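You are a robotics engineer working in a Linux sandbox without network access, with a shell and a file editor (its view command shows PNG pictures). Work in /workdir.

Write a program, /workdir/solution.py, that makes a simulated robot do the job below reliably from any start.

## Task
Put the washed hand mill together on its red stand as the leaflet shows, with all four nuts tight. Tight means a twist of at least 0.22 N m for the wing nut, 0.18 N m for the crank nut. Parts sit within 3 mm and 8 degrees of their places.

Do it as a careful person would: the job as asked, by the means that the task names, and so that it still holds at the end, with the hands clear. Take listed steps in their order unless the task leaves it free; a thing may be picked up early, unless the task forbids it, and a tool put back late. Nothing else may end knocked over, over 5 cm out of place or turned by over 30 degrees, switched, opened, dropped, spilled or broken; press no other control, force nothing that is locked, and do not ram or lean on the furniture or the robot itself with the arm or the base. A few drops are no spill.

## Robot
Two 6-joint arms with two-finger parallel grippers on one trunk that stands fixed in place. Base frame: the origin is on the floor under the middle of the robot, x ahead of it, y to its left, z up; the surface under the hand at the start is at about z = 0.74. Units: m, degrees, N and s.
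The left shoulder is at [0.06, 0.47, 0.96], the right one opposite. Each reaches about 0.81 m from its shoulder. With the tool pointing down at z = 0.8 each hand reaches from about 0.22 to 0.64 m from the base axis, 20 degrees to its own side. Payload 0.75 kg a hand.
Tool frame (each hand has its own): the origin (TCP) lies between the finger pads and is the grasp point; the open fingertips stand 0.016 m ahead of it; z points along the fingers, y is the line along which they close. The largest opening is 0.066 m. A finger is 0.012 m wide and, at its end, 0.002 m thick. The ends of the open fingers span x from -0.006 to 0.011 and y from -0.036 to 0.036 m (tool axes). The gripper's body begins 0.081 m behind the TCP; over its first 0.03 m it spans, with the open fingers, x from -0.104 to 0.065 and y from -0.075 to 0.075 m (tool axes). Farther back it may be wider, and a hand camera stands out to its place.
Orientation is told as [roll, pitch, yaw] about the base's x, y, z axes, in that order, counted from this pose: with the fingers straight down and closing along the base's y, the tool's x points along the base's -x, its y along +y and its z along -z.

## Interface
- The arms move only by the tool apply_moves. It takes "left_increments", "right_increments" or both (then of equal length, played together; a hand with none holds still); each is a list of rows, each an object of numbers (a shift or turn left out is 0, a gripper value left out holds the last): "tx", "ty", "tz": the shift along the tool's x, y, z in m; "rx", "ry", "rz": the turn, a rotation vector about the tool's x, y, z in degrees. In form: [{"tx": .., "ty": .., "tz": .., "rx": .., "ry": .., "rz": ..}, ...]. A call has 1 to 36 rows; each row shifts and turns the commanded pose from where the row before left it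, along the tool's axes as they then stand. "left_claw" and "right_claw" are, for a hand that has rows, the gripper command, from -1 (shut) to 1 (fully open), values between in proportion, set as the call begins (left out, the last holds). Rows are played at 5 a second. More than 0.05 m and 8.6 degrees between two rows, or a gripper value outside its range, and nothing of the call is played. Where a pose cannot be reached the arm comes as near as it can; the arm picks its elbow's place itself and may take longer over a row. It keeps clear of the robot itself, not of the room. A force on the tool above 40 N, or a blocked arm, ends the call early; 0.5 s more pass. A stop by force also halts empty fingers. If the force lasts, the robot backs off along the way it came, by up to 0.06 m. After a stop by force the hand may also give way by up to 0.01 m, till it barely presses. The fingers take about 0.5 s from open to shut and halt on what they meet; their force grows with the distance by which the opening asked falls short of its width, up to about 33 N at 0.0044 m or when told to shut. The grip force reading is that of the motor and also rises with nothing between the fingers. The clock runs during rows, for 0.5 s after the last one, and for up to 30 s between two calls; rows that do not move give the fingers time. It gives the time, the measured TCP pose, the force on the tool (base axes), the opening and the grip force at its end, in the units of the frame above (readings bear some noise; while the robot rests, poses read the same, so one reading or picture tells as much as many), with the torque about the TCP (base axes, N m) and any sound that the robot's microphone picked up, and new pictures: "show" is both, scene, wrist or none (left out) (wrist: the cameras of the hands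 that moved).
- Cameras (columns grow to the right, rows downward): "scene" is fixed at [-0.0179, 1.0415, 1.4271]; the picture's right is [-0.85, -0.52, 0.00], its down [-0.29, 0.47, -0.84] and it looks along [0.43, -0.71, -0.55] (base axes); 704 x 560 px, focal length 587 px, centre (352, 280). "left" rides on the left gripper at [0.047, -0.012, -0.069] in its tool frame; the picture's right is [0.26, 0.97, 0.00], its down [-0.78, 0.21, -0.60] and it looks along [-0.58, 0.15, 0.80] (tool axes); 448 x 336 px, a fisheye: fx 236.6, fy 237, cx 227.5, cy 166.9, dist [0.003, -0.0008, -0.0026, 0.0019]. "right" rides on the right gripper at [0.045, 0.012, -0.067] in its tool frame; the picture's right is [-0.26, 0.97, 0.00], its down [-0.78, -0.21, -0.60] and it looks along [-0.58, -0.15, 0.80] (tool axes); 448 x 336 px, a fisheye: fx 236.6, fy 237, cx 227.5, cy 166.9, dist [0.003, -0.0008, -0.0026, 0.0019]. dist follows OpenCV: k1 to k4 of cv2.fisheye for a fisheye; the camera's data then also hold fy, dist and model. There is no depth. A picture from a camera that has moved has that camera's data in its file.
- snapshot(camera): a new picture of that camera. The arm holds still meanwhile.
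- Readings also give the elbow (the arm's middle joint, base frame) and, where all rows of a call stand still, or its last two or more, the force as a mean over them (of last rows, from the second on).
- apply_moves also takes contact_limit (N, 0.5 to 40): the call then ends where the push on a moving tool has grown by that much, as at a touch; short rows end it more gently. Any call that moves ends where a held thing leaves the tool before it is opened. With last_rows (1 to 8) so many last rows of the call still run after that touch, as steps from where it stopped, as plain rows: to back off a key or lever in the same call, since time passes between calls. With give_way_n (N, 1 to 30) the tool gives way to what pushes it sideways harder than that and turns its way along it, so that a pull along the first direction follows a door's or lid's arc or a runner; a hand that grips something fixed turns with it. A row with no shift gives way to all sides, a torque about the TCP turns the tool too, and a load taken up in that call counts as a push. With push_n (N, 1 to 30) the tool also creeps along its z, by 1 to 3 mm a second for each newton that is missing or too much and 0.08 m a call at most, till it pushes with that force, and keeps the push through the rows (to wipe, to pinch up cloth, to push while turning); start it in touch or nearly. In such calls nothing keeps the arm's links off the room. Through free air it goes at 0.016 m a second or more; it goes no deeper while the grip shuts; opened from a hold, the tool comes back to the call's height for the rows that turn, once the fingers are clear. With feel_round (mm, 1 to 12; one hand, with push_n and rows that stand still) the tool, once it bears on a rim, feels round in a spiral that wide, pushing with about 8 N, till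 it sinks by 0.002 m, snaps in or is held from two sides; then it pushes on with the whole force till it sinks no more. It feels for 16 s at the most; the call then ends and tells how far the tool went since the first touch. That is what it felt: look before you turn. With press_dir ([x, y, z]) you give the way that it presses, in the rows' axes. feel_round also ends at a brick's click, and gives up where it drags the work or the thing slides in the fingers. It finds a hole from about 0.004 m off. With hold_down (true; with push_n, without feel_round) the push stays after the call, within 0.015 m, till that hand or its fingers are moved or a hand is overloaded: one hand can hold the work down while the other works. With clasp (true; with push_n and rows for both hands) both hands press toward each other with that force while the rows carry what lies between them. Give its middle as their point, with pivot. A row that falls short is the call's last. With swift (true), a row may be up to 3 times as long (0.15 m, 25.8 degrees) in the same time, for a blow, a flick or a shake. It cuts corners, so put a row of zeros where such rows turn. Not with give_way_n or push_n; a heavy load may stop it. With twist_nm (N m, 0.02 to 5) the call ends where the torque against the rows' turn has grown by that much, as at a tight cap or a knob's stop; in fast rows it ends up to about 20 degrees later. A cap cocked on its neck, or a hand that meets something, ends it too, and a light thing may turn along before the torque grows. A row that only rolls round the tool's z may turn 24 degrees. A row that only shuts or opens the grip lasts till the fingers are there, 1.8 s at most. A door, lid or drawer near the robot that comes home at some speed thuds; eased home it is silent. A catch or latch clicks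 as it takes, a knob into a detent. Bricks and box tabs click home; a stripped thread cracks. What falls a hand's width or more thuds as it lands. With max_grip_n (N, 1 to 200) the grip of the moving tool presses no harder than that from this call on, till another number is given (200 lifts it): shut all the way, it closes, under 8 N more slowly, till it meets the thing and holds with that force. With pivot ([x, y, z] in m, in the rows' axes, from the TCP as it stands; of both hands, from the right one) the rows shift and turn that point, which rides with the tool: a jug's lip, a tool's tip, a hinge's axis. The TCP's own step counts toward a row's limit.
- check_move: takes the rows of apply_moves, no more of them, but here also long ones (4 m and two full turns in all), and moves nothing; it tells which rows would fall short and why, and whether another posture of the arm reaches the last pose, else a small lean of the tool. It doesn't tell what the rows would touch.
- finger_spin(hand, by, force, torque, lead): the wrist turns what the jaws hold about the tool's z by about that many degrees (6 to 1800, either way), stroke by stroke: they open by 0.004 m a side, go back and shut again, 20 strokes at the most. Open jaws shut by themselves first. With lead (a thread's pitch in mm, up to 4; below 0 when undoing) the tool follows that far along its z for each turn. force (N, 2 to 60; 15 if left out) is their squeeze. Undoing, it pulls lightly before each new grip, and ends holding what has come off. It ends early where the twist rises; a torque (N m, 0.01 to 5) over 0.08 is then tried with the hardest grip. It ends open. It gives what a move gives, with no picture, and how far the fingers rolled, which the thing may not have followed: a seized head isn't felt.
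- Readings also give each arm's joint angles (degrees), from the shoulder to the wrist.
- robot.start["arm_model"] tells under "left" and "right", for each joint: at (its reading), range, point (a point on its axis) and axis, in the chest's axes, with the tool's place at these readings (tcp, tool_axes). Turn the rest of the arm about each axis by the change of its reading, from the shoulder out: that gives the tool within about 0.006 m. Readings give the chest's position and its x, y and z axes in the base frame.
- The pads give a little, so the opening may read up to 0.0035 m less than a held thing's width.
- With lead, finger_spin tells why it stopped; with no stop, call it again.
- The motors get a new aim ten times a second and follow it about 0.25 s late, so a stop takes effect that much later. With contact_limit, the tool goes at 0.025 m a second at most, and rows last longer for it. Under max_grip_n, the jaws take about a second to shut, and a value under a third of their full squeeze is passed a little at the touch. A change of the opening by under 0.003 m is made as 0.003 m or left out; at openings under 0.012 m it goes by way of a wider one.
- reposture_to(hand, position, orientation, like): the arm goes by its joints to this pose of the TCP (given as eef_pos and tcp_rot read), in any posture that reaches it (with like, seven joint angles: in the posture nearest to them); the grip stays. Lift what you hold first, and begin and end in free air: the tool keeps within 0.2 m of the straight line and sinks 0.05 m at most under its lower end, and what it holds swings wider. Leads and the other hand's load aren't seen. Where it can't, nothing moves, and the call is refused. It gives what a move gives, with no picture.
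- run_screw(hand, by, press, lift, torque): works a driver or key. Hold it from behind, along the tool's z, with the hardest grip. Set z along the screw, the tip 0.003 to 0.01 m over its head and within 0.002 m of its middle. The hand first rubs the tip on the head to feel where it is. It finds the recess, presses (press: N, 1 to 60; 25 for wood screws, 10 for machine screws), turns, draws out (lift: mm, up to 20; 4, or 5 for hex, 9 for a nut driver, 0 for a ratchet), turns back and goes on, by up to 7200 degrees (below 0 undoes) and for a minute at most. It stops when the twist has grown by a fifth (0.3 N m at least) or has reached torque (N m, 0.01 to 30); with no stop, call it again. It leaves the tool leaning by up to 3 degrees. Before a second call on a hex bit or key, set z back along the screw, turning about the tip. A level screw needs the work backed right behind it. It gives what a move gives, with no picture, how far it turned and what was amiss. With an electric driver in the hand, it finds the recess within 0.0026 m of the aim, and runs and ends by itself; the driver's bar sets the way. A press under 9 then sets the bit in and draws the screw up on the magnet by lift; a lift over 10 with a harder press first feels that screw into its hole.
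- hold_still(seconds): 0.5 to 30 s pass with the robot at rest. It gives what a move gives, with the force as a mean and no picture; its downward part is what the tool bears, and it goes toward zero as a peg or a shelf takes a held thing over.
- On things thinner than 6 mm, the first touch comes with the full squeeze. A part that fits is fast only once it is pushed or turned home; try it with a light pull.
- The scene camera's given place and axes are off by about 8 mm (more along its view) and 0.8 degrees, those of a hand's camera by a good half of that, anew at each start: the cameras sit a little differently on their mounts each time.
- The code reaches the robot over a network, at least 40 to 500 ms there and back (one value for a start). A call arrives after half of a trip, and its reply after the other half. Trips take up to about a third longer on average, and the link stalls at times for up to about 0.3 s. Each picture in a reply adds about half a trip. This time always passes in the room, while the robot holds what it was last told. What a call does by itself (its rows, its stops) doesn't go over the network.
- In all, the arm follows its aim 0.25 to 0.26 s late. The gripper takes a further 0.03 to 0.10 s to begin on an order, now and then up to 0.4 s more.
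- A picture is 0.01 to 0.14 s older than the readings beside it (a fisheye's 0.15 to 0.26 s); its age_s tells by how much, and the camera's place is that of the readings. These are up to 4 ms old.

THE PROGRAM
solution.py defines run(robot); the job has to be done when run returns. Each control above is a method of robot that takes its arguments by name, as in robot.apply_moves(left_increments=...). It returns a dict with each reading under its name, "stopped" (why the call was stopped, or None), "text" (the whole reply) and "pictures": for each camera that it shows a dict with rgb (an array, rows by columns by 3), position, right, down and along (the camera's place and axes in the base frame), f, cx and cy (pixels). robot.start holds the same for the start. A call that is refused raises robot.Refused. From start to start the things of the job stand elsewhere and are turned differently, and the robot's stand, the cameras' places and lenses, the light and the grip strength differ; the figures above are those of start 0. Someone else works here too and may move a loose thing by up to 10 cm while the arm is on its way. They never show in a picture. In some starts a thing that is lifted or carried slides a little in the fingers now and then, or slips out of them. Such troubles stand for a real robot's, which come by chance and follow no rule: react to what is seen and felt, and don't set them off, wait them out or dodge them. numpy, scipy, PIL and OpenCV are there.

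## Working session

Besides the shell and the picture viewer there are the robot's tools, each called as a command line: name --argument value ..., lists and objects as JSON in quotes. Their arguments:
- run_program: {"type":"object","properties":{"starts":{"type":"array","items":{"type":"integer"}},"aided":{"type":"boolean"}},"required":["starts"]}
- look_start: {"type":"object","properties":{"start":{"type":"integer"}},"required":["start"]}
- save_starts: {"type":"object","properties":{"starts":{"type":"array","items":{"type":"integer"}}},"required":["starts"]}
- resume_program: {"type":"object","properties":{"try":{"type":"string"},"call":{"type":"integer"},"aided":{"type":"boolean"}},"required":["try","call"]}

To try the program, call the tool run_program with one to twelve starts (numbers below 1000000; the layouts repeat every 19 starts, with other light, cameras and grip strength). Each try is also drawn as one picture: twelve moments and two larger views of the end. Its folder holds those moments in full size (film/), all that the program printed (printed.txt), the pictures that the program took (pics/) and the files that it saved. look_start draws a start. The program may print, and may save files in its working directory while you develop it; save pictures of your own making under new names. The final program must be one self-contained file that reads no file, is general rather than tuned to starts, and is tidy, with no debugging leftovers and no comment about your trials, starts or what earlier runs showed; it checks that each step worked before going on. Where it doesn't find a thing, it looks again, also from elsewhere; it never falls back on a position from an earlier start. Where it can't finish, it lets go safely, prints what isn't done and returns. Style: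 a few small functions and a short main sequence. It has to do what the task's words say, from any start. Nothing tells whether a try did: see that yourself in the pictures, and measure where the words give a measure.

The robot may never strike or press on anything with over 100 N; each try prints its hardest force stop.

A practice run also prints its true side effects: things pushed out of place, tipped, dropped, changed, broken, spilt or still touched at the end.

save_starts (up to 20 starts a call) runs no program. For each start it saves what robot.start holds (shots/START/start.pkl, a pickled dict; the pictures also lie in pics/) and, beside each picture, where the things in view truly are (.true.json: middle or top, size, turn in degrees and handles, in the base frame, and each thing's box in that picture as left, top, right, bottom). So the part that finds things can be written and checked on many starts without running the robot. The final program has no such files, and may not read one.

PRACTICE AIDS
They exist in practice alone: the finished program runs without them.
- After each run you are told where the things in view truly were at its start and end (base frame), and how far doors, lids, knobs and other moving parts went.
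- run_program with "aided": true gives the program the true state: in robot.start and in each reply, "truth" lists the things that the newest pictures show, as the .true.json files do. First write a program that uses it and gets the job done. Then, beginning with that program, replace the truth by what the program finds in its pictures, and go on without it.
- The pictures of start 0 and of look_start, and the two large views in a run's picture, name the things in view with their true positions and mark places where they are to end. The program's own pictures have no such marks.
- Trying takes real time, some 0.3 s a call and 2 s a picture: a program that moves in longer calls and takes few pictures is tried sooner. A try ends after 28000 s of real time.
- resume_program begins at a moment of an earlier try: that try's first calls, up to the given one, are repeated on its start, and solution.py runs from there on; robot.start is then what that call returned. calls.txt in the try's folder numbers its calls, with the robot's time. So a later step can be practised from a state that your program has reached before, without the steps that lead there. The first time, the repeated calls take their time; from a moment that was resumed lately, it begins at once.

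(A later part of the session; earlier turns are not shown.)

```bash
cd /workdir && wc -l src/*.py && cat src/j_mill.py
```

```text
    90 src/a_geometry.py
   191 src/b_arm.py
   174 src/c_view.py
   108 src/d_shape.py
    49 src/e_models.py
    71 src/f_fit.py
   289 src/g_find.py
   256 src/h_plan.py
   308 src/i_bench.py
   481 src/j_mill.py
  2017 total


# ---------------------------------------------------------------- the steps of the leaflet

ANY_TURN, SIXTHS = range(0, 360, 15), range(0, 360, 60)
CRANK_HEADING, CRANK_DROOP = -90 * DEG, 5 * DEG


class Step:
    """A part's place. Heights are those of its underside over the stand's, in millimetres: at its seat, at the
    narrow gates on its way down, clear of everything, and how far it may be left to slide down by itself.
    A nut also has the torque that it needs."""

    def __init__(self, name, seat, gates, clear, host='stand', turns=ANY_TURN, post=None, slide=0, torque=0):
        self.name, self.host, self.turns, self.post, self.slide, self.torque = name, host, turns, post, slide, torque
        self.seat, self.gates, self.clear = seat * MM, np.array(gates) * MM, clear * MM

    def axis(self, mill, height):
        """The upright frame on the part's way down at this height."""
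        stand, host = mill[0].pose, named(mill, self.host).pose
        point = carry(host, (stand[2, 3] + height - host[2, 3]) * UP)
        if self.post is not None:
            point = carry(stand @ turn(self.post * DEG), (POST * MM, 0, height))
        return shift(*point) @ turn(heading(host if self.host == 'shaft' else stand))

    def offset(self, mill, thing):
        """How far a thing is beside the axis, and over the seat."""
        miss = thing.pose[:3, 3] - self.axis(mill, self.seat)[:3, 3]
        return norm(miss[:2]), miss[2]

    def goals(self, mill):
        """The poses in which the part may be let go, and their costs."""
        seat, slides = self.axis(mill, self.seat), range(0, self.slide + 1, 4 if self.slide > 6 else 2)
        return (np.array([shift(z=slide * MM) @ seat @ turn(angle * DEG) for angle in self.turns for slide in slides]),
                np.array([slide / 15 for _ in self.turns for slide in slides]))


POSTS = (0, 120, 240)
STEPS = [
    Step('bush', 32, [50, 43], 50, slide=6),
    Step('shaft', 34, [60], 60, 'bush', range(30, 390, 60)),
    Step('sweeper', 52.5, [186, 162], 186, 'shaft', SIXTHS, slide=48),
    Step('round plate', 76, [197, 173], 197, 'shaft', SIXTHS, slide=32),
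    Step('auger', 94, [197, 173], 197, 'shaft', SIXTHS, slide=8),
    Step('guard', 44, [], 197, turns=[0], slide=20),
    *(Step('spacer', 60, [114], 114, post=post, slide=8) for post in POSTS),
    Step('eared plate', 86, [114], 197, turns=POSTS, slide=16),
    *(Step('buffer', 93, [114], 114, post=post, slide=4) for post in POSTS),
    *(Step('wing nut', 102, [114], 114, post=post, torque=0.22) for post in POSTS),
    Step('hopper', 93, [105], 197, 'eared plate', slide=4),
    Step('crank', 173, [197, 185], 197, 'shaft', SIXTHS),
    Step('crank nut', 186.5, [197], 197, 'shaft', torque=0.18),
]


def named(things, name):
    return next(thing for thing in things if thing.name == name)


# ---------------------------------------------------------------- bringing parts within easy reach

EASY = 3.5


def ways_to_take(bench, thing, grips):
    """The ways to take a thing with these grips, or the one in which it is held already."""
    arm = bench.holder(thing)
    if arm:
        return [Plan(np.zeros(1), arm, grip, arm.hold[None], [arm.gap]) for grip in grips if grip is arm.grip]
    return pickups(bench.arms, thing, grips, bench.others(thing), bench.keep_off)


def all_grips(name):
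    return GRIPS[name] + SPARE_GRIPS.get(name, [])


def direct_plan(bench, step, thing):
    ways = ways_to_take(bench, thing, GRIPS[thing.name])
    return best_plan(ways, *step.goals(bench.mill), step.clear - step.seat + 10 * MM, bench.terrain(thing))


def tipped(shape, rest, tilt):
    """A resting pose tipped up on the table, and how high its middle then is."""
    pose = turn(tilt, 0) @ shift(*-carry(rest, shape.centre)) @ rest
    height = -carry(pose, shape.skin)[:, 2].min()
    return shift(z=TABLE + height) @ pose, height


def stances(thing):
    """Poses over the origin in which to let go of a thing, each with the pose in which it then comes to rest:
    as it lies now, or nearer to upright, which may fall as far short as its weight will make up for."""
    step = np.pi if thing.name in ('wing nut', 'crank') else 30 * DEG
    side = np.round(np.arctan2(*thing.pose[2, :2]) / step) * step
    for rest in resting_poses(thing.shape)[thing.name == 'shaft':]:
        righting = (lean(thing.pose) - lean(rest)) / DEG
        tilts = np.radians(max(righting - 128, 0) + np.array([0, 12, 24]) if righting > 45 else [0])
        rolls = np.arange(0, 359 * DEG, step) if righting > 45 and lean(thing.pose) > 150 * DEG else [side]
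        for tilt, roll in itertools.product(tilts, rolls):
            (down, _), (pose, height), (_, farther) = [tipped(thing.shape, rest @ turn(roll), angle)
                                                       for angle in (0, tilt, tilt + 12 * DEG)]
            if (righting > -20 or thing.name == 'shaft') and (farther > height or not tilt):
                yield pose, down, tilt


def stopovers(bench, step, thing, ways):
    """Goals on free parts of the table from which a part is easy to take further: poses, rests and costs."""
    room = clearance((np.maximum(height_map(bench.things), bench.keep_off) == 0) & bench.table)
    free = np.argwhere((clearance(bench.ground) > 25 * MM)[::10, ::10]) * 10
    points = np.c_[CORNER + free * CELL, np.full(len(free), TABLE + 20 * MM)]
    seat = carry(bench.mill[0].pose, [(step.seat + 30 * MM) * UP])
    there = np.min([ease(way.arm, points) + way.cost.min() for way in ways], 0)
    onward = np.min([ease(arm, points) + np.minimum(ease(arm, seat), 9) for arm in bench.arms], 0)
    spare = room[tuple(free.T)] - thing.shape.radius
    costs = onward + 2 * np.clip(1 - spare / (60 * MM), 0, 1) ** 2
    costs += norm(points - thing.centre, axis=1) + norm(points - seat, axis=1)
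    options = list(stances(thing))
    some = np.argsort(there + costs + np.maximum(8 - spare / MM, 0))[:30:1 if len(options) < 10 else 4]
    places = np.concatenate([shift(*points[k, :2]) @ turn(np.arange(0, 360, 30) * DEG) for k in some])
    halfway = places @ shift(z=TABLE + 10 * MM) @ turn(45 * DEG, 0) @ turn(np.pi, 1)
    righting = np.min([reach_costs(arm, halfway @ turn(roll * DEG), LIFT) for arm in bench.arms for roll in (90, -90)], 0)
    costs = [np.repeat(costs[some], 12) + min(tilt / (17 * DEG), 1 + tilt) ** 2
             + (1 + 1.5 * lean(rest) ** 2 + righting if lean(rest) > 30 * DEG else 0) for _, rest, tilt in options]
    goals, rests = [np.concatenate([places @ option[k] for option in options]) for k in (0, 1)]
    skin = thing.shape.skin[::len(thing.shape.skin) // 150]
    return goals, rests, np.where(room[cells(spots(rests, skin))].min(1) > 8 * MM, np.concatenate(costs), np.inf)


def ferry_plan(bench, step, thing, look_ahead=True):
    """The best move to a stopover, with the cost of the way on from there counted in, and the rest there."""
    ways, terrain = ways_to_take(bench, thing, all_grips(thing.name)), bench.terrain(thing)
    best, pose = (Plan(), None), thing.pose
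    if least_cost(ways) == np.inf:
        return best
    goals, rests, costs = stopovers(bench, step, thing, ways)
    for _ in range(4):
        plan = best_plan(ways, goals, costs, LIFT, terrain)
        if plan.cost >= best[0].cost:
            break
        thing.pose = rest = rests[norm(goals - plan.goal, axis=(1, 2)).argmin()]
        onward = min(direct_plan(bench, step, thing).cost, 20) if look_ahead and lean(rest) < 30 * DEG else 0
        thing.pose = pose
        if plan.cost + onward < best[0].cost:
            best = plan._replace(cost=plan.cost + onward), rest
        if onward < 2:
            break
        alike = np.exp(-norm(goals[:, :3, 3] - plan.goal[:3, 3], axis=1) / 0.05) * (1 + goals[:, :3, 0] @ plan.goal[:3, 0])
        costs = costs + 2 * alike
    return best


def ferry(bench, thing, plan, rest):
    bench.take(thing, plan)
    bench.set_down(plan.arm, plan.goal, rest)


def make_ready(bench, step, thing):
    """Moves a part about on the table, if need be, until it can be taken to its place; returns that plan.
    A part that is still held after a trouble is taken afresh, except for the shaft, which does not stand alone."""
    for _ in range(5):
        bench.locate(thing)
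        plan = direct_plan(bench, step, thing)
        cost = plan.cost + 50 * bool(bench.holder(thing) and thing.name != 'shaft')
        detour, rest = ferry_plan(bench, step, thing) if cost > EASY else (Plan(), None)
        if cost < detour.cost + 1:
            return plan
        if not np.isfinite(detour.cost):
            break
        ferry(bench, thing, detour, rest)
    raise Trouble(f'the {thing.name} cannot be taken as it lies')


def hemmed_in_later(bench, steps):
    """The parts, with their steps, that are much easier to take now than once the mill has grown."""
    mill, fixed = list(bench.mill), [thing for thing in bench.things if thing.name == 'block']
    for step, after in zip(steps, steps[1:] + [None]):
        if not after or after.name != step.name:
            for thing in [thing for thing in bench.others(*bench.mill) if thing.name == step.name != 'shaft']:
                later = least_cost(pickups(bench.arms, thing, all_grips(step.name), mill + fixed, bench.keep_off))
                if later > EASY and least_cost(ways_to_take(bench, thing, all_grips(step.name))) < later - 1:
                    yield step, thing
        mill.append(Thing(step.name, step.goals(mill)[0][0]))


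def fetch_ahead(bench, steps):
    """Brings out the parts that the growing mill would hem in."""
    for step, thing in hemmed_in_later(bench, steps):
        for _ in range(3):
            with bench.attempt():
                bench.locate(thing)
                plan, rest = ferry_plan(bench, step, thing, look_ahead=False)
                if np.isfinite(plan.cost):
                    ferry(bench, thing, plan, rest)
                break
        bench.empty_hands()


# ---------------------------------------------------------------- putting parts on

PECKS = [(r * np.cos(2.4 * k), r * np.sin(2.4 * k)) for k, r in enumerate(np.r_[0, 0, 0.4:3.4:22j] * MM)]
SWAYS = [shift(*offset) for offset in [(0, 0), *PECKS[-5:]]]


def look_down(bench, arm, step, height, lodging):
    """Corrects from one picture the poses of the load, of the mill, and of the part that is to take the load,
    which was last known at `lodging` on the stand."""
    view, host = bench.see_load(arm), named(bench.mill, step.host)
    host.pose = bench.mill[0].pose @ lodging
    bench.see_mill([view], step.axis(bench.mill, height)[:3, 3], [arm.load])
    if step.host != 'stand':
        move, _ = fit([host], [view], host.pose, spread(0.4, 0.4, 0.01, 0.01, 0.01, 1), bench.others(host), 4)
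        host.pose = move @ host.pose


def enter(bench, arm, step, gate, angle):
    """Dips the load at a gate, each time after a fresh look and later a little to one side, until it sinks in."""
    def lower(depth, offset=(0, 0)):
        pose = shift(*offset) @ step.axis(bench.mill, gate - depth) @ turn(angle)
        arm.glide(pose @ arm.hold, 2.5 * MM, free=depth < 0)
        return step.axis(bench.mill, gate)[2, 3] - (arm.tool() @ inv(arm.hold))[2, 3]

    enough = 2.2 * MM if step.torque else 3.5 * MM
    lodging = inv(bench.mill[0].pose) @ named(bench.mill, step.host).pose
    for offset in PECKS:
        if lower(-5 * MM) < -15 * MM:
            raise Trouble(f'the {step.name} meets something over its place')
        look_down(bench, arm, step, gate, lodging)
        lower(-2.5 * MM, offset)
        depth = lower(4.5 * MM, offset)
        if depth > enough or depth > 1.2 * MM and lower(7 * MM) > enough:
            return
    raise Trouble(f'the {step.name} does not go into its place')


def turning_range(bench, arm, step, angle):
    """The angles about its stud through which the hand can turn a held nut, in the order that tightens it."""
    angles = angle + np.arange(360, -361, -5) * DEG
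    high, low = [arm.joints(step.axis(bench.mill, step.clear + rise) @ turn(angles) @ arm.hold) for rise in (15 * MM, -7 * MM)]
    good = (strain(high) < 3) & (abs(np.diff(high[:, 5], append=9)) < 1)
    good &= bench.terrain(arm.load).arm_room(arm, np.nan_to_num(low), BODY) > 4 * MM
    good[len(angles) // 2] = True
    bad = np.flatnonzero(np.r_[True, ~good[1:]])
    return angles[bad[bad < len(angles) // 2].max() + 1:bad[bad > len(angles) // 2].min()]


def fence_knob(bench, step, height):
    """Sets how high the hands keep over the knob's whole circle, for the crank goes round with its nut."""
    x, y = bench.mill[0].pose[:2, 3]
    if step.name == 'crank nut':
        bench.keep_off[abs(np.hypot(X - x, Y - y) - 89.5 * MM) < 14 * MM] = height


def put_on(bench, step, thing):
    """Takes a part to its place and lets it go there; a nut gets its first turn."""
    fence_knob(bench, step, 0)
    plan = make_ready(bench, step, thing)
    arm, mill = plan.arm, bench.mill
    angle, release = heading(plan.goal) - heading(step.axis(mill, 0)), plan.goal[2, 3] - mill[0].pose[2, 3]
    bench.take(thing, plan)
    fence_knob(bench, step, 234 * MM)
    angles = turning_range(bench, arm, step, angle) if step.torque else np.array([angle])
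    bench.travel(arm, bench.above(arm, step.axis(mill, step.clear) @ turn(angles[0]) @ arm.hold, 12 * MM, riding_points(arm)))
    for gate in step.gates:
        enter(bench, arm, step, gate, angles[0])
    if step.torque:
        arm.follow(arm.joints(step.axis(mill, step.clear - 7 * MM) @ turn(angles) @ arm.hold), free=False)
        bench.let_go(arm, step.axis(mill, step.clear - 4.5 * MM) @ turn(angles[-1]), 25 * MM)
    else:
        arm.glide(step.axis(mill, release) @ turn(angle) @ arm.hold, free=False)
        bench.let_go(arm, step.axis(mill, step.seat) @ turn(angle), max(step.clear - release, 20 * MM) + 10 * MM)


def height_over_seat(bench, step, thing):
    """Looks how far a part is from being down in its place; infinite where it is not on its way there."""
    if step.offset(bench.mill, thing)[0] > 5 * MM:
        return np.inf
    seat = step.axis(bench.mill, step.seat)
    thing.pose = seat @ turn(heading(thing.pose) - heading(seat)) @ turn(CRANK_DROOP * (thing.name == 'crank'), 1)
    views, others, tilt = bench.close_up(thing.name, thing.centre), bench.near(thing), 2 if thing.name == 'crank' else 0.3
    thing.pose, leeway = bench.see_mill(views, thing.centre, [thing], 1) @ thing.pose, spread(1, 1, 1, tilt, tilt, 2)
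    turns = turn(np.radians({'wing nut': range(0, 180, 20), 'sweeper': (0, -7, 7), 'crank': (0, -6, 6, -12, 12, -18, 18)}
                            .get(thing.name, [0])))
    stuck, rises = Thing(thing.name, thing.pose), np.arange(4 * MM, step.clear - step.seat + 4 * MM, 4 * MM)
    support = best_fit(thing, views, others, np.concatenate([sway @ turns for sway in SWAYS]), leeway, 0.55)
    if support < 0.55:
        higher = best_fit(stuck, views, others, np.concatenate([shift(z=rise) @ turns for rise in rises]), leeway)
        if higher > support + 0.05:
            thing.pose, support = stuck.pose, higher
    if thing.name == 'shaft':
        best_turn(thing, views, others, range(0, 60, 12), spread(0.3, 0.3, 0.1, 0.1, 0.1, 4))
    return step.offset(bench.mill, thing)[1] if support > 0.35 else np.inf


# ---------------------------------------------------------------- nuts

PITCH, SPIN_GAP, FORK_GAP, STROKE = 1.3 * MM, 48 * MM, 21 * MM, 162 * DEG
WRENCH_GRIPS = {'wing nut': Grip(13, 16.8, 6.5), 'crank nut': Grip(12.5, 31.4)}


def wrench_pose(nut, slope):
    """The tool's pose on a nut, with the fingers along an axis of the given slope."""
    grip = WRENCH_GRIPS[nut.name]
    return (shift(*(nut.pose @ grip.point)[:3, 3]) @ slope @ turn(heading(nut.pose)) @ turn(np.pi, 1)
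            @ shift(z=-grip.pinch[2, 3]))


def wrench_posture(bench, step, nut):
    """The arm, and the least slope, with which the hand can roll all round a nut on its stud."""
    terrain = Terrain([thing for thing in bench.others(nut) if thing.name != 'buffer'], bench.keep_off)
    slopes = [(turn(side) @ turn(tilt, 1) @ turn(-side), tilt) for tilt in np.arange(0, 27) * DEG
              for side in np.arange(0, 360 if tilt else 1, 8) * DEG]
    best, seated = (np.inf,), Thing(nut.name, step.axis(bench.mill, step.seat))
    for arm, (slope, tilt) in itertools.product(bench.arms, slopes):
        tool = wrench_pose(seated, slope)
        cost = strain(arm.joints(shift(z=14 * MM) @ tool) * (1 - ROLL)) + tilt / (6 * DEG)
        if cost < best[0]:
            sweep = arm.joints(tool) * (1 - ROLL) + np.arange(-165, 166, 10)[:, None] * DEG * ROLL
            room = terrain.arm_room(arm, sweep, np.vstack([BODY, both(FINGER_ROOT, SPIN_GAP)])).min()
            best = min(best, (cost + 4 * max(1 - room / (4 * MM), 0) + 100 * (room < 1 * MM), arm, slope), key=cheapest)
    if best[0] > 100:
        raise Trouble(f'there is no room to turn the {nut.name}')
    return best[1:]


def wrench_joints(arm, nut, slope, start):
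    """The posture on a nut with the last joint at `start`, or for a wing nut at the next angle that suits its wings."""
    q = arm.joints(wrench_pose(nut, slope))
    q[5] = start + ((q[5] - start) % np.pi if nut.name == 'wing nut' else 0)
    return q


def approach_nut(bench, arm, nut, slope, start):
    pose = arm.tool(wrench_joints(arm, nut, slope, start))
    bench.travel(arm, bench.above(arm, pose, 25 * MM, hand_points(SPIN_GAP)), SPIN_GAP)
    arm.glide(shift(z=3 * MM) @ pose)


def meet_nut(bench, arm, step, nut, slope, start):
    """Rolls the open hand back, looks how far the nut has come, and closes in on it."""
    q, winged = wrench_joints(arm, nut, slope, start), nut.name == 'wing nut'
    arm.open(SPIN_GAP)
    arm.roll(q[5] - arm.q[5], rest=3, show='wrist')
    views, others = [View(arm)], bench.near(nut)
    nut.pose = bench.see_mill(views, nut.centre, [nut]) @ nut.pose
    if winged:
        nut.pose = shift(*step.axis(bench.mill, step.seat)[:2, 3], nut.pose[2, 3]) @ turn(heading(nut.pose))
        best_turn(nut, views, others, range(0, 180, 15), spread(0.003, 0.003, 1, 0.01, 0.01, 8))
    else:
        best_fit(nut, views, others, SWAYS, spread(0.7, 0.7, 1.5, 0.01, 0.01, 0.01), 0.48)
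    near = (1.8 if winged else 1.2) * MM
    arm.settle(arm.tool(wrench_joints(arm, nut, slope, max(q[5] - np.pi / 2 * winged, -STROKE))), near, near)
    if winged:
        arm.open(FORK_GAP)
    elif not arm.shut(WRENCH_GRIPS[nut.name]):
        raise Trouble(f'the fingers have missed the {nut.name}')


def screwed(nut, angle):
    return nut.pose @ shift(z=-PITCH * angle / (2 * np.pi)) @ turn(-angle)


def feel_tight(arm, end, torque):
    """Rolls on in small steps, up to an angle of the last joint, and tells whether the nut resists enough."""
    twists, tight = [0.0] * 3, False
    try:
        while not tight and arm.q[5] < end - 3 * DEG and len(twists) < 30:
            arm.roll(min(end - arm.q[5], np.clip(torque + 0.25 - twists[-1], 0.15, 0.4) * 28 * DEG))
            twists.append(arm.twist())
            tight = twists[-1] > torque + 0.18 or min(twists[-3:]) > torque + 0.06
        arm.roll(arm.q[5] - arm.order[5])
    except Trouble:
        return tight or not arm.reply['stopped']
    return tight


def tighten_wing_nut(bench, arm, step, nut, slope):
    """Turns the wings with the fingers as a loose fork, slowly near the seat, until they resist."""
    for _ in range(25):
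        meet_nut(bench, arm, step, nut, slope, -STROKE)
        start, pace = arm.q[5], 7 if step.offset(bench.mill, nut)[1] < 2.5 * MM else 16
        with suppress(Trouble):
            arm.roll(STROKE - start, pace=pace * DEG, twist_nm=0.15)
        tight = arm.reply['stopped'] and feel_tight(arm, STROKE, step.torque)
        nut.pose = screwed(nut, max(arm.q[5] - start - 35 * DEG, 0))
        with suppress(Trouble):
            arm.roll(-25 * DEG)
        if tight:
            return True
    return False


def tighten_crank_nut(bench, arm, step, nut, slope):
    """Runs the nut down in long strokes, and tightens it in careful ones. The shaft would turn along, so the hand
    brakes it by leaning it against its bush: gently in the long strokes, firmly in the careful ones, which are so
    short that the push stays on the flat of a finger."""
    inward, limit, firm = -unit((nut.centre - arm.shoulder[:3, 3]) * (1, 1, 0)), np.inf, 9
    for _ in range(30):
        careful = min(step.offset(bench.mill, nut)[1], limit) < 1.2 * MM
        meet_nut(bench, arm, step, nut, slope, -125 * DEG if careful else -STROKE)
        start, height = arm.q[5], min(step.offset(bench.mill, nut)[1], limit)
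        if careful:
            firm = min(firm + 0.7, 15)
            with arm.pressing(firm * inward - 2 * UP):
                if feel_tight(arm, start + 70 * DEG, step.torque):
                    return True
        else:
            angle, limit = np.clip((height - 0.8 * MM) / PITCH * 2 * np.pi, 20 * DEG, STROKE - start), 0
            with suppress(Trouble), arm.pressing(4.5 * inward - 3 * UP):
                arm.roll(angle, pace=14 * DEG, twist_nm=0.2)
                limit = height - 0.5 * PITCH * angle / (2 * np.pi)
        nut.pose = screwed(nut, arm.q[5] - start)
    return False


def tighten(bench, step, nut):
    """Screws a nut down, and tells whether it has become tight."""
    arm, slope = wrench_posture(bench, step, nut)
    approach_nut(bench, arm, nut, slope, -STROKE)
    tight = (tighten_wing_nut if nut.name == 'wing nut' else tighten_crank_nut)(bench, arm, step, nut, slope)
    arm.open(SPIN_GAP)
    bench.withdraw(arm, 30 * MM)
    return tight


def point_crank(bench, step):
    """Turns the shaft by its tight nut: first to settle it in the middle, then until the crank points as shown."""
    crank, nut, angle = named(bench.mill, 'crank'), named(bench.mill, 'crank nut'), 300 * DEG
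    bench.mill.remove(nut)
    arm, slope = wrench_posture(bench, step, nut)
    for _ in range(4):
        approach_nut(bench, arm, nut, slope, -angle / 2)
        meet_nut(bench, arm, step, nut, slope, -angle / 2)
        centring = shift(*(bench.mill[0].pose - nut.pose)[:2, 3])
        arm.glide(centring @ arm.tool(), free=False)
        arm.roll(angle, pace=14 * DEG, twist_nm=0.2)
        nut.pose = centring @ nut.pose
        arm.open(SPIN_GAP)
        bench.withdraw(arm, 30 * MM)
        crank.pose = step.axis(bench.mill, crank.pose[2, 3] - bench.mill[0].pose[2, 3])
        best_turn(crank, bench.peek(nut.centre, 0.06, 2), bench.near(crank), range(0, 360, 4))
        angle = wrap(heading(crank.pose) - heading(bench.mill[0].pose) - CRANK_HEADING)
        if abs(angle) < 4 * DEG:
            return
    raise Trouble('the crank does not point as the leaflet shows')


# ---------------------------------------------------------------- the job

def install(bench, step):
    """Gets one part into its place, starting over where something goes wrong."""
    thing, tight = bench.loose(step.name), not step.torque
    for _ in range(9):
        with bench.attempt():
            height = height_over_seat(bench, step, thing)
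            if tight and height < 3.5 * MM:
                return bench.mill.append(thing)
            if step.torque and height < step.clear - step.seat:
                tight = tighten(bench, step, thing)
            else:
                put_on(bench, step, thing)
    raise Trouble(f'the {step.name} could not be put in its place')


def run(robot):
    bench, steps = Bench(robot), list(STEPS)
    try:
        bench.park()
        bench.explore()
        while steps:
            if steps[0].name in ('bush', 'sweeper'):
                fetch_ahead(bench, steps)
            install(bench, steps[0])
            steps.pop(0)
        point_crank(bench, STEPS[-1])
        print('The mill is put together and its four nuts are tight.')
    except Exception as trouble:
        print(f'Stopped, as {trouble}. Not in place:', ', '.join(step.name for step in steps) or 'nothing')
    with suppress(Trouble, robot.Refused):
        bench.recover()
        bench.empty_hands()
    with suppress(Trouble, robot.Refused):
        bench.park()
```

```bash
cd /workdir && cat src/i_bench.py
```

```text
# ---------------------------------------------------------------- looking, taking and putting down

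SEARCH_ORDER = ('hopper', 'eared plate', 'round plate', 'guard', 'crank', 'sweeper', 'crank nut', 'block', 'bush',
                'spacer', 'auger', 'wing nut', 'buffer')
COUNTS = {'spacer': 3, 'buffer': 3, 'wing nut': 3}
HEAVY = ('round plate', 'eared plate')
AS_TAKEN, IN_FINGERS = spread(1, 0.5, 0.3, 0.3, 0.2, 3), spread(0.3, 0.1, 0.2, 0.1, 0.3, 0.3)
AS_SLIPPED = spread(0.7, 0.2, 0.5, 0.3, 2, 0.5)


def posture(arm, bearing, reach, height, out=0, side=0, roll=0):
    """Joint angles for a hand held over the table; degrees count toward the arm's own side."""
    return unchain(turn(bearing * DEG * arm.outward) @ shift(reach, 0, height - arm.shoulder[2, 3])
                   @ turn(side * DEG * arm.outward, 0) @ turn(np.pi - out * DEG, 1) @ turn(roll * DEG * arm.outward))


def parking(arm):
    return posture(arm, 30, 0.3, 1.05)


def riding_points(arm, *gaps):
    """Points on the hand, at these openings or its present one, and on what it holds."""
    points = hand_points(*gaps or [arm.gap])
    if arm.load:
        skin = arm.load.shape.skin
        points = np.vstack([points, carry(inv(arm.hold), skin[::len(skin) // 700])])
    return points


class Bench:
    """The two arms and all that is known about the table. `mill` lists the stand and what is already on it,
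    `keep_off` holds the heights of obstacles that have no model, `table` marks the table top and `ground` the part of it where the parts were laid out."""

    def __init__(self, robot):
        self.arms = [Arm(robot, 'right'), Arm(robot, 'left')]
        self.things, self.mill, self.table, self.ground = [], [], None, None
        self.keep_off = np.zeros(CELLS, np.float32)

    def others(self, *things):
        return [other for other in self.things if other not in things]

    def near(self, thing):
        return [other for other in self.others(thing)
                if norm(other.centre - thing.centre) < other.shape.radius + thing.shape.radius + 0.1]

    def terrain(self, *without):
        return Terrain(self.others(*without), self.keep_off)

    def above(self, arm, pose, least, points, room=4 * MM):
        """The lowest pose, at least so far straight over this one, that leaves room for the riding points."""
        poses = np.array([shift(z=rise) @ pose for rise in np.arange(0, 0.24, 3 * MM)])
        poses = poses[:max(np.cumprod(arm.reachable(arm.joints(poses))).sum(), 1)]
        clear = self.terrain(arm.load).arm_room(arm, np.nan_to_num(arm.joints(poses)), points) > room
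        clear[:int(least / (3 * MM))], clear[-1] = False, True
        return poses[clear.argmax()]

    def withdraw(self, arm, least):
        """Lifts a hand straight up until it is free to move on."""
        points = riding_points(arm) if arm.load else riding_points(arm, arm.gap, OPENING)
        pose = self.above(arm, arm.tool(), least, points, (11 if arm.load else 7) * MM)
        for _ in range(3):
            if arm.tool()[2, 3] < pose[2, 3] - 3.5 * MM:
                arm.glide(pose, 6 * MM if arm.load else 10 * MM)

    def move(self, arm, q, gap=None, **options):
        """Takes an arm, and what it holds, over everything to a posture. An empty hand sets its opening."""
        if not arm.reachable(q):
            raise Blocked(f'the {arm.side} arm cannot reach that far')
        path = route(arm, q, self.terrain(arm.load), riding_points(arm, gap or arm.gap))
        pace = 40 if not arm.load else 6 if arm.load.name in HEAVY else 20
        arm.follow(path, pace * MM, claw=gap and claw(gap), **{'rest': 2, **options})

    def travel(self, arm, pose, gap=None, **options):
        """The same to a pose of the tool, once the other arm is out of the way."""
        for other in self.arms:
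            if other is not arm and abs(other.q - parking(other)).max() > 6 * DEG:
                self.move(other, parking(other))
        self.move(arm, arm.joints(pose), gap, **options)

    def view_from(self, arm, pose):
        self.travel(arm, pose, OPENING, rest=3, show='wrist')
        return View(arm)

    def peek(self, point, radius, count):
        """Takes pictures of a place from several sides."""
        arm = min(self.arms, key=lambda arm: norm(arm.shoulder[:3, 3] - point))
        poses = np.array([shift(*point) @ turn(side) @ turn(np.pi - tilt, 1) @ turn(roll - side) @ shift(-8 * MM, 0, -away)
                          for away in 50 * MM + np.array([1.2, 2, 3, 4.5]) * radius
                          for side in arm.bearing(point) + np.arange(-90, 181, 45) * DEG
                          for tilt in np.array([4, 18, 32, 46, 58]) * DEG for roll in np.arange(0, 360, 45) * DEG])
        costs = strain(arm.joints(poses)) + slant(poses) ** 2 + 8 * norm(poses[:, :3, 3] - point, axis=1)
        poses, costs = poses[np.isfinite(costs)], costs[np.isfinite(costs)]
        if not len(poses):
            return []
        costs[self.terrain().arm_room(arm, arm.joints(poses), hand_points(0, OPENING / 2, OPENING)[::2]) < 15 * MM] = np.inf
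        sights, views = unit((poses @ arm.mount)[:, :3, 3] - point), []
        for _ in range(count + 3):
            if len(views) == count or not np.isfinite(costs).any():
                break
            k = np.argmin(costs + 0.15 * abs(arm.joints(poses) - arm.q).max(1))
            with suppress(Blocked):
                views.append(self.view_from(arm, poses[k]))
            costs = costs + 4 * np.clip(1 - norm(sights - sights[k], axis=1) / 0.7, 0, 1)
        return views

    def close_up(self, name, point, count=2):
        return self.peek(point, np.clip(SHAPES[name].radius, 20 * MM, 60 * MM), count)

    def survey(self):
        """Takes pictures of the whole table."""
        views = []
        for arm, bearings in zip(self.arms, ((8, -10, -27, -44, -61), (35, 12, -11, -34, -57))):
            for stop in ([(a, 0.33, 0.97, -12, 0, 0) for a in bearings] + [(a, 0.53, 0.98, 12, 0, 155) for a in bearings[::-1]]
                         + [(a - 12, 0.42, 0.98, 8, 15, 80) for a in bearings[:3]]
                         + [(bearings[3], 0.5, 0.98, 20, 10, 60), (bearings[4] + 8, 0.5, 0.98, 20, -10, -60)]
                         + [(a + 8, 0.38, 1.02, 0, -18, -90) for a in bearings[3:0:-1]]):
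                with suppress(Blocked):
                    views.append(self.view_from(arm, arm.tool(posture(arm, *stop))))
        return views

    def area(self):
        return (X > 0.22) & (X < 0.8) & (clearance(self.keep_off == 0) > 16 * MM)

    def explore(self):
        """Calibrates the arms, then finds the stand, the leaflet and the parts."""
        for _ in range(3):
            views = self.survey()
            calibrate(self.arms, views)
            search = Search(views, self.area())
            self.mill = [stand for _, stand in search.find('stand', 1, [])]
            if self.mill:
                break
        else:
            raise Missing('the stand is nowhere to be seen')
        self.things, parts = list(self.mill), []
        for name in SEARCH_ORDER:
            if name == 'crank':
                self.keep_off = leaflet_heights(views, self.things)
                search.area = self.area()
            found = search.find(name, COUNTS.get(name, 1), self.things)
            if name == 'bush' and not (found and found[0][0] > SURE):
                found = search.find(name, 1, self.things, fallen=True)
            shaft = [(merit, Thing('shaft', thing.pose @ shift(z=4 * MM))) for merit, thing in found if name == 'block']
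            parts = best_apart(parts + found + shaft)
            self.things = self.mill + [thing for _, thing in parts]
        self.ground = hull(height_map(self.things))
        self.table = hull(self.ground | table_top(views))

    def search(self, name, known, spot=None):
        """Finds a thing that is not among the known ones: round a spot if one is given, then all over the table."""
        for reach in [0.3] * (spot is not None) + [None, None]:
            area, found = (clearance(self.table) > 10 * MM) & (self.keep_off < 40 * MM), []
            if reach:
                area &= np.hypot(X - spot[0], Y - spot[1]) < reach
            views = self.peek(np.r_[spot[:2], TABLE + 20 * MM], 0.08, 5) if reach else self.survey()
            for _ in range(5 if reach else 10) if views else []:
                point = sighting(views, name, known, self.keep_off, area)
                close = self.close_up(name, point, 3) or nearest_views(views, point) or views[:3]
                found = best_apart([*found, tumbled(name, close, point, known, self.keep_off)])
                if found[0][0] > SURE - 0.05:
                    break
                views, area = views + close[1:], area & (np.hypot(X - point[0], Y - point[1]) > 22 * MM)
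            if found and found[0][0] > LIKELY + 0.03:
                return found[0][1]
        raise Missing(f'the {name} is nowhere to be seen')

    def loose(self, name):
        """A part of this name that is not yet on the mill."""
        if not any(thing.name == name for thing in self.others(*self.mill)):
            self.things.append(self.search(name, self.things))
        return next(thing for thing in self.others(*self.mill) if thing.name == name)

    def measure(self, thing):
        """Fixes the pose of a loose thing from close by, and tells whether it is there."""
        views, others, pose = self.close_up(thing.name, thing.centre), self.near(thing), thing.pose
        if thing.name in ('round plate', 'auger', 'shaft'):
            adjust(thing, views, spread(2, 2, 1, 0.1, 0.1, 5), others)
            best_turn(thing, views, others, range(0, 60, 12))
        merit = weigh(thing, views, others, height_map(others))
        if LIKELY < merit < SURE - 0.08:
            better, fallen = tumbled(thing.name, views, thing.centre, others, self.keep_off)
            thing.pose = fallen.pose if better > merit + 0.08 else thing.pose
        thing.pose = thing.pose if merit > LIKELY else pose
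        return merit > LIKELY

    def holder(self, thing):
        return next((arm for arm in self.arms if arm.load is thing), None)

    def locate(self, thing):
        """Measures a loose thing, wherever it has got to."""
        if self.holder(thing):
            self.see_load(self.holder(thing))
        elif not self.measure(thing):
            thing.pose = self.search(thing.name, self.others(thing), thing.centre).pose
            if not self.measure(thing):
                raise Trouble(f'the {thing.name} cannot be made out')

    def see_load(self, arm, leeway=IN_FINGERS):
        """Looks how the load lies in the fingers: as before, unless it fits much better as having slid or swung."""
        view, thing = arm.look(), arm.load
        if not arm.holds(arm.grip):
            raise Trouble(f'the {thing.name} has slipped from the fingers')
        tool = arm.tool(view.q)
        thing.pose = before = tool @ inv(arm.grasp)
        pinch, others, trials = tool @ arm.grip.pinch, self.near(thing), []
        move, support = fit([thing], [view], pinch, leeway, others)
        arm.hold = inv(move @ before) @ tool
        drops = [0] if leeway is AS_TAKEN else range(0, 37 if thing.name == 'shaft' else 7, 3)
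        for drop, swing in itertools.product(drops, range(-15, 16, 5)):
            slip = shift(z=-drop * MM) @ pinch @ turn(swing * DEG, 1) @ inv(pinch)
            move, better = fit([Thing(thing.name, slip @ before)], [view], pinch, AS_SLIPPED, others)
            trials.append((support + 0.12 - better, inv(move @ slip @ before) @ tool))
        cost, slipped = min(trials, key=cheapest)
        if cost < 0:
            arm.hold = arm.grasp = slipped
        thing.pose = tool @ inv(arm.hold)
        return view

    def see_mill(self, views, point, others, leeway=0.5):
        """Corrects the place of the whole mill, as it appears from where these pictures were taken."""
        move, _ = fit(self.mill, views, shift(*point), spread(leeway, leeway, leeway / 5, 0.003, 0.003, 0.05), others, 4)
        for thing in self.mill:
            thing.pose = move @ thing.pose
        return move

    def take(self, thing, plan):
        """Pinches a thing as planned, and lifts it."""
        if self.holder(thing):
            return
        arm, grip, pose = plan.arm, plan.grip, thing.pose @ plan.hold
        tips, skin = carry(pose, TIP * UP), thing.skin
        rise = skin[norm((skin - tips)[:, :2], axis=1) < 35 * MM, 2].max() - tips[2]
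        self.travel(arm, self.above(arm, pose, rise + 12 * MM, hand_points(plan.gap)), plan.gap)
        move, support = fit([thing], [arm.look()], shift(*thing.centre), spread(1, 1, 0.1, 0.1, 0.1, 1), self.near(thing))
        if support < 0.25:
            raise Trouble(f'the {thing.name} is not where it was')
        thing.pose = move @ thing.pose
        pose = thing.pose @ plan.hold
        arm.settle(shift(z=rise + 5 * MM) @ pose, 1.5 * MM, 3 * MM)
        arm.glide(shift(z=1.5 * MM) @ pose)
        arm.settle(pose, 1.4 * MM, 1.1 * MM)
        if not arm.shut(grip):
            raise Trouble(f'the fingers have missed the {thing.name}')
        centring = carry(inv(arm.tool()) @ pose, grip.pinch[:3, 3])[1] * arm.tool()[:3, 1] * (1, 1, 0)
        arm.load, arm.grip, arm.source, arm.doubt = thing, grip, thing.pose, 2.0
        arm.hold = arm.grasp = inv(shift(*-centring) @ thing.pose) @ arm.tool()
        self.see_load(arm, AS_TAKEN)
        arm.grasp = arm.hold
        self.withdraw(arm, 30 * MM)
        self.see_load(arm)
        self.withdraw(arm, 0)

    def let_go(self, arm, rest, rise):
        """Opens the hand, counts on the load to come to rest at a pose, and leaves it."""
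        arm.open(arm.grip.release)
        arm.load.pose, arm.load, arm.doubt = rest, None, 2.0
        self.withdraw(arm, rise)

    def set_down(self, arm, goal, rest):
        """Carries the load to a goal, and lets it go there."""
        self.travel(arm, self.above(arm, goal @ arm.hold, 25 * MM, riding_points(arm)))
        self.see_load(arm)
        arm.glide(shift(z=4 * MM) @ goal @ arm.hold)
        arm.glide(shift(z=-1.5 * MM) @ goal @ arm.hold, free=False)
        self.let_go(arm, rest, 30 * MM)

    def landing(self, arm):
        """The pose of the load if it came straight down on what is under it."""
        pose = arm.tool() @ inv(arm.hold)
        skin = carry(pose, arm.load.shape.skin)
        return shift(z=min((TABLE + height_map(self.others(arm.load))[cells(skin)] - skin[:, 2]).max(), 0)) @ pose

    def recover(self):
        """Gets the hands clear after a trouble. They keep what they still hold."""
        for arm in self.arms:
            with suppress(Trouble):
                if arm.load and not arm.shut(arm.grip):
                    arm.load.pose, arm.load = self.landing(arm), None
                if abs(arm.q - parking(arm)).max() > 6 * DEG:
                    if not arm.load:
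                        arm.open(arm.gap + 12 * MM)
                    self.withdraw(arm, 20 * MM)

    def empty_hands(self):
        """Takes what the hands still hold back to where it came from, or else lowers it onto what is under it."""
        for arm in self.arms:
            if arm.load:
                with self.attempt():
                    self.set_down(arm, arm.source, arm.source)
            if arm.load:
                with suppress(Trouble):
                    arm.glide(self.landing(arm) @ arm.hold, free=False)
                self.let_go(arm, arm.tool() @ inv(arm.hold), 30 * MM)

    @contextmanager
    def attempt(self):
        """Goes on after a trouble, with the hands clear."""
        try:
            yield
        except Trouble as trouble:
            print(f'Starting over, as {trouble}.')
            self.recover()

    def park(self):
        for arm in self.arms:
            self.move(arm, parking(arm))
```

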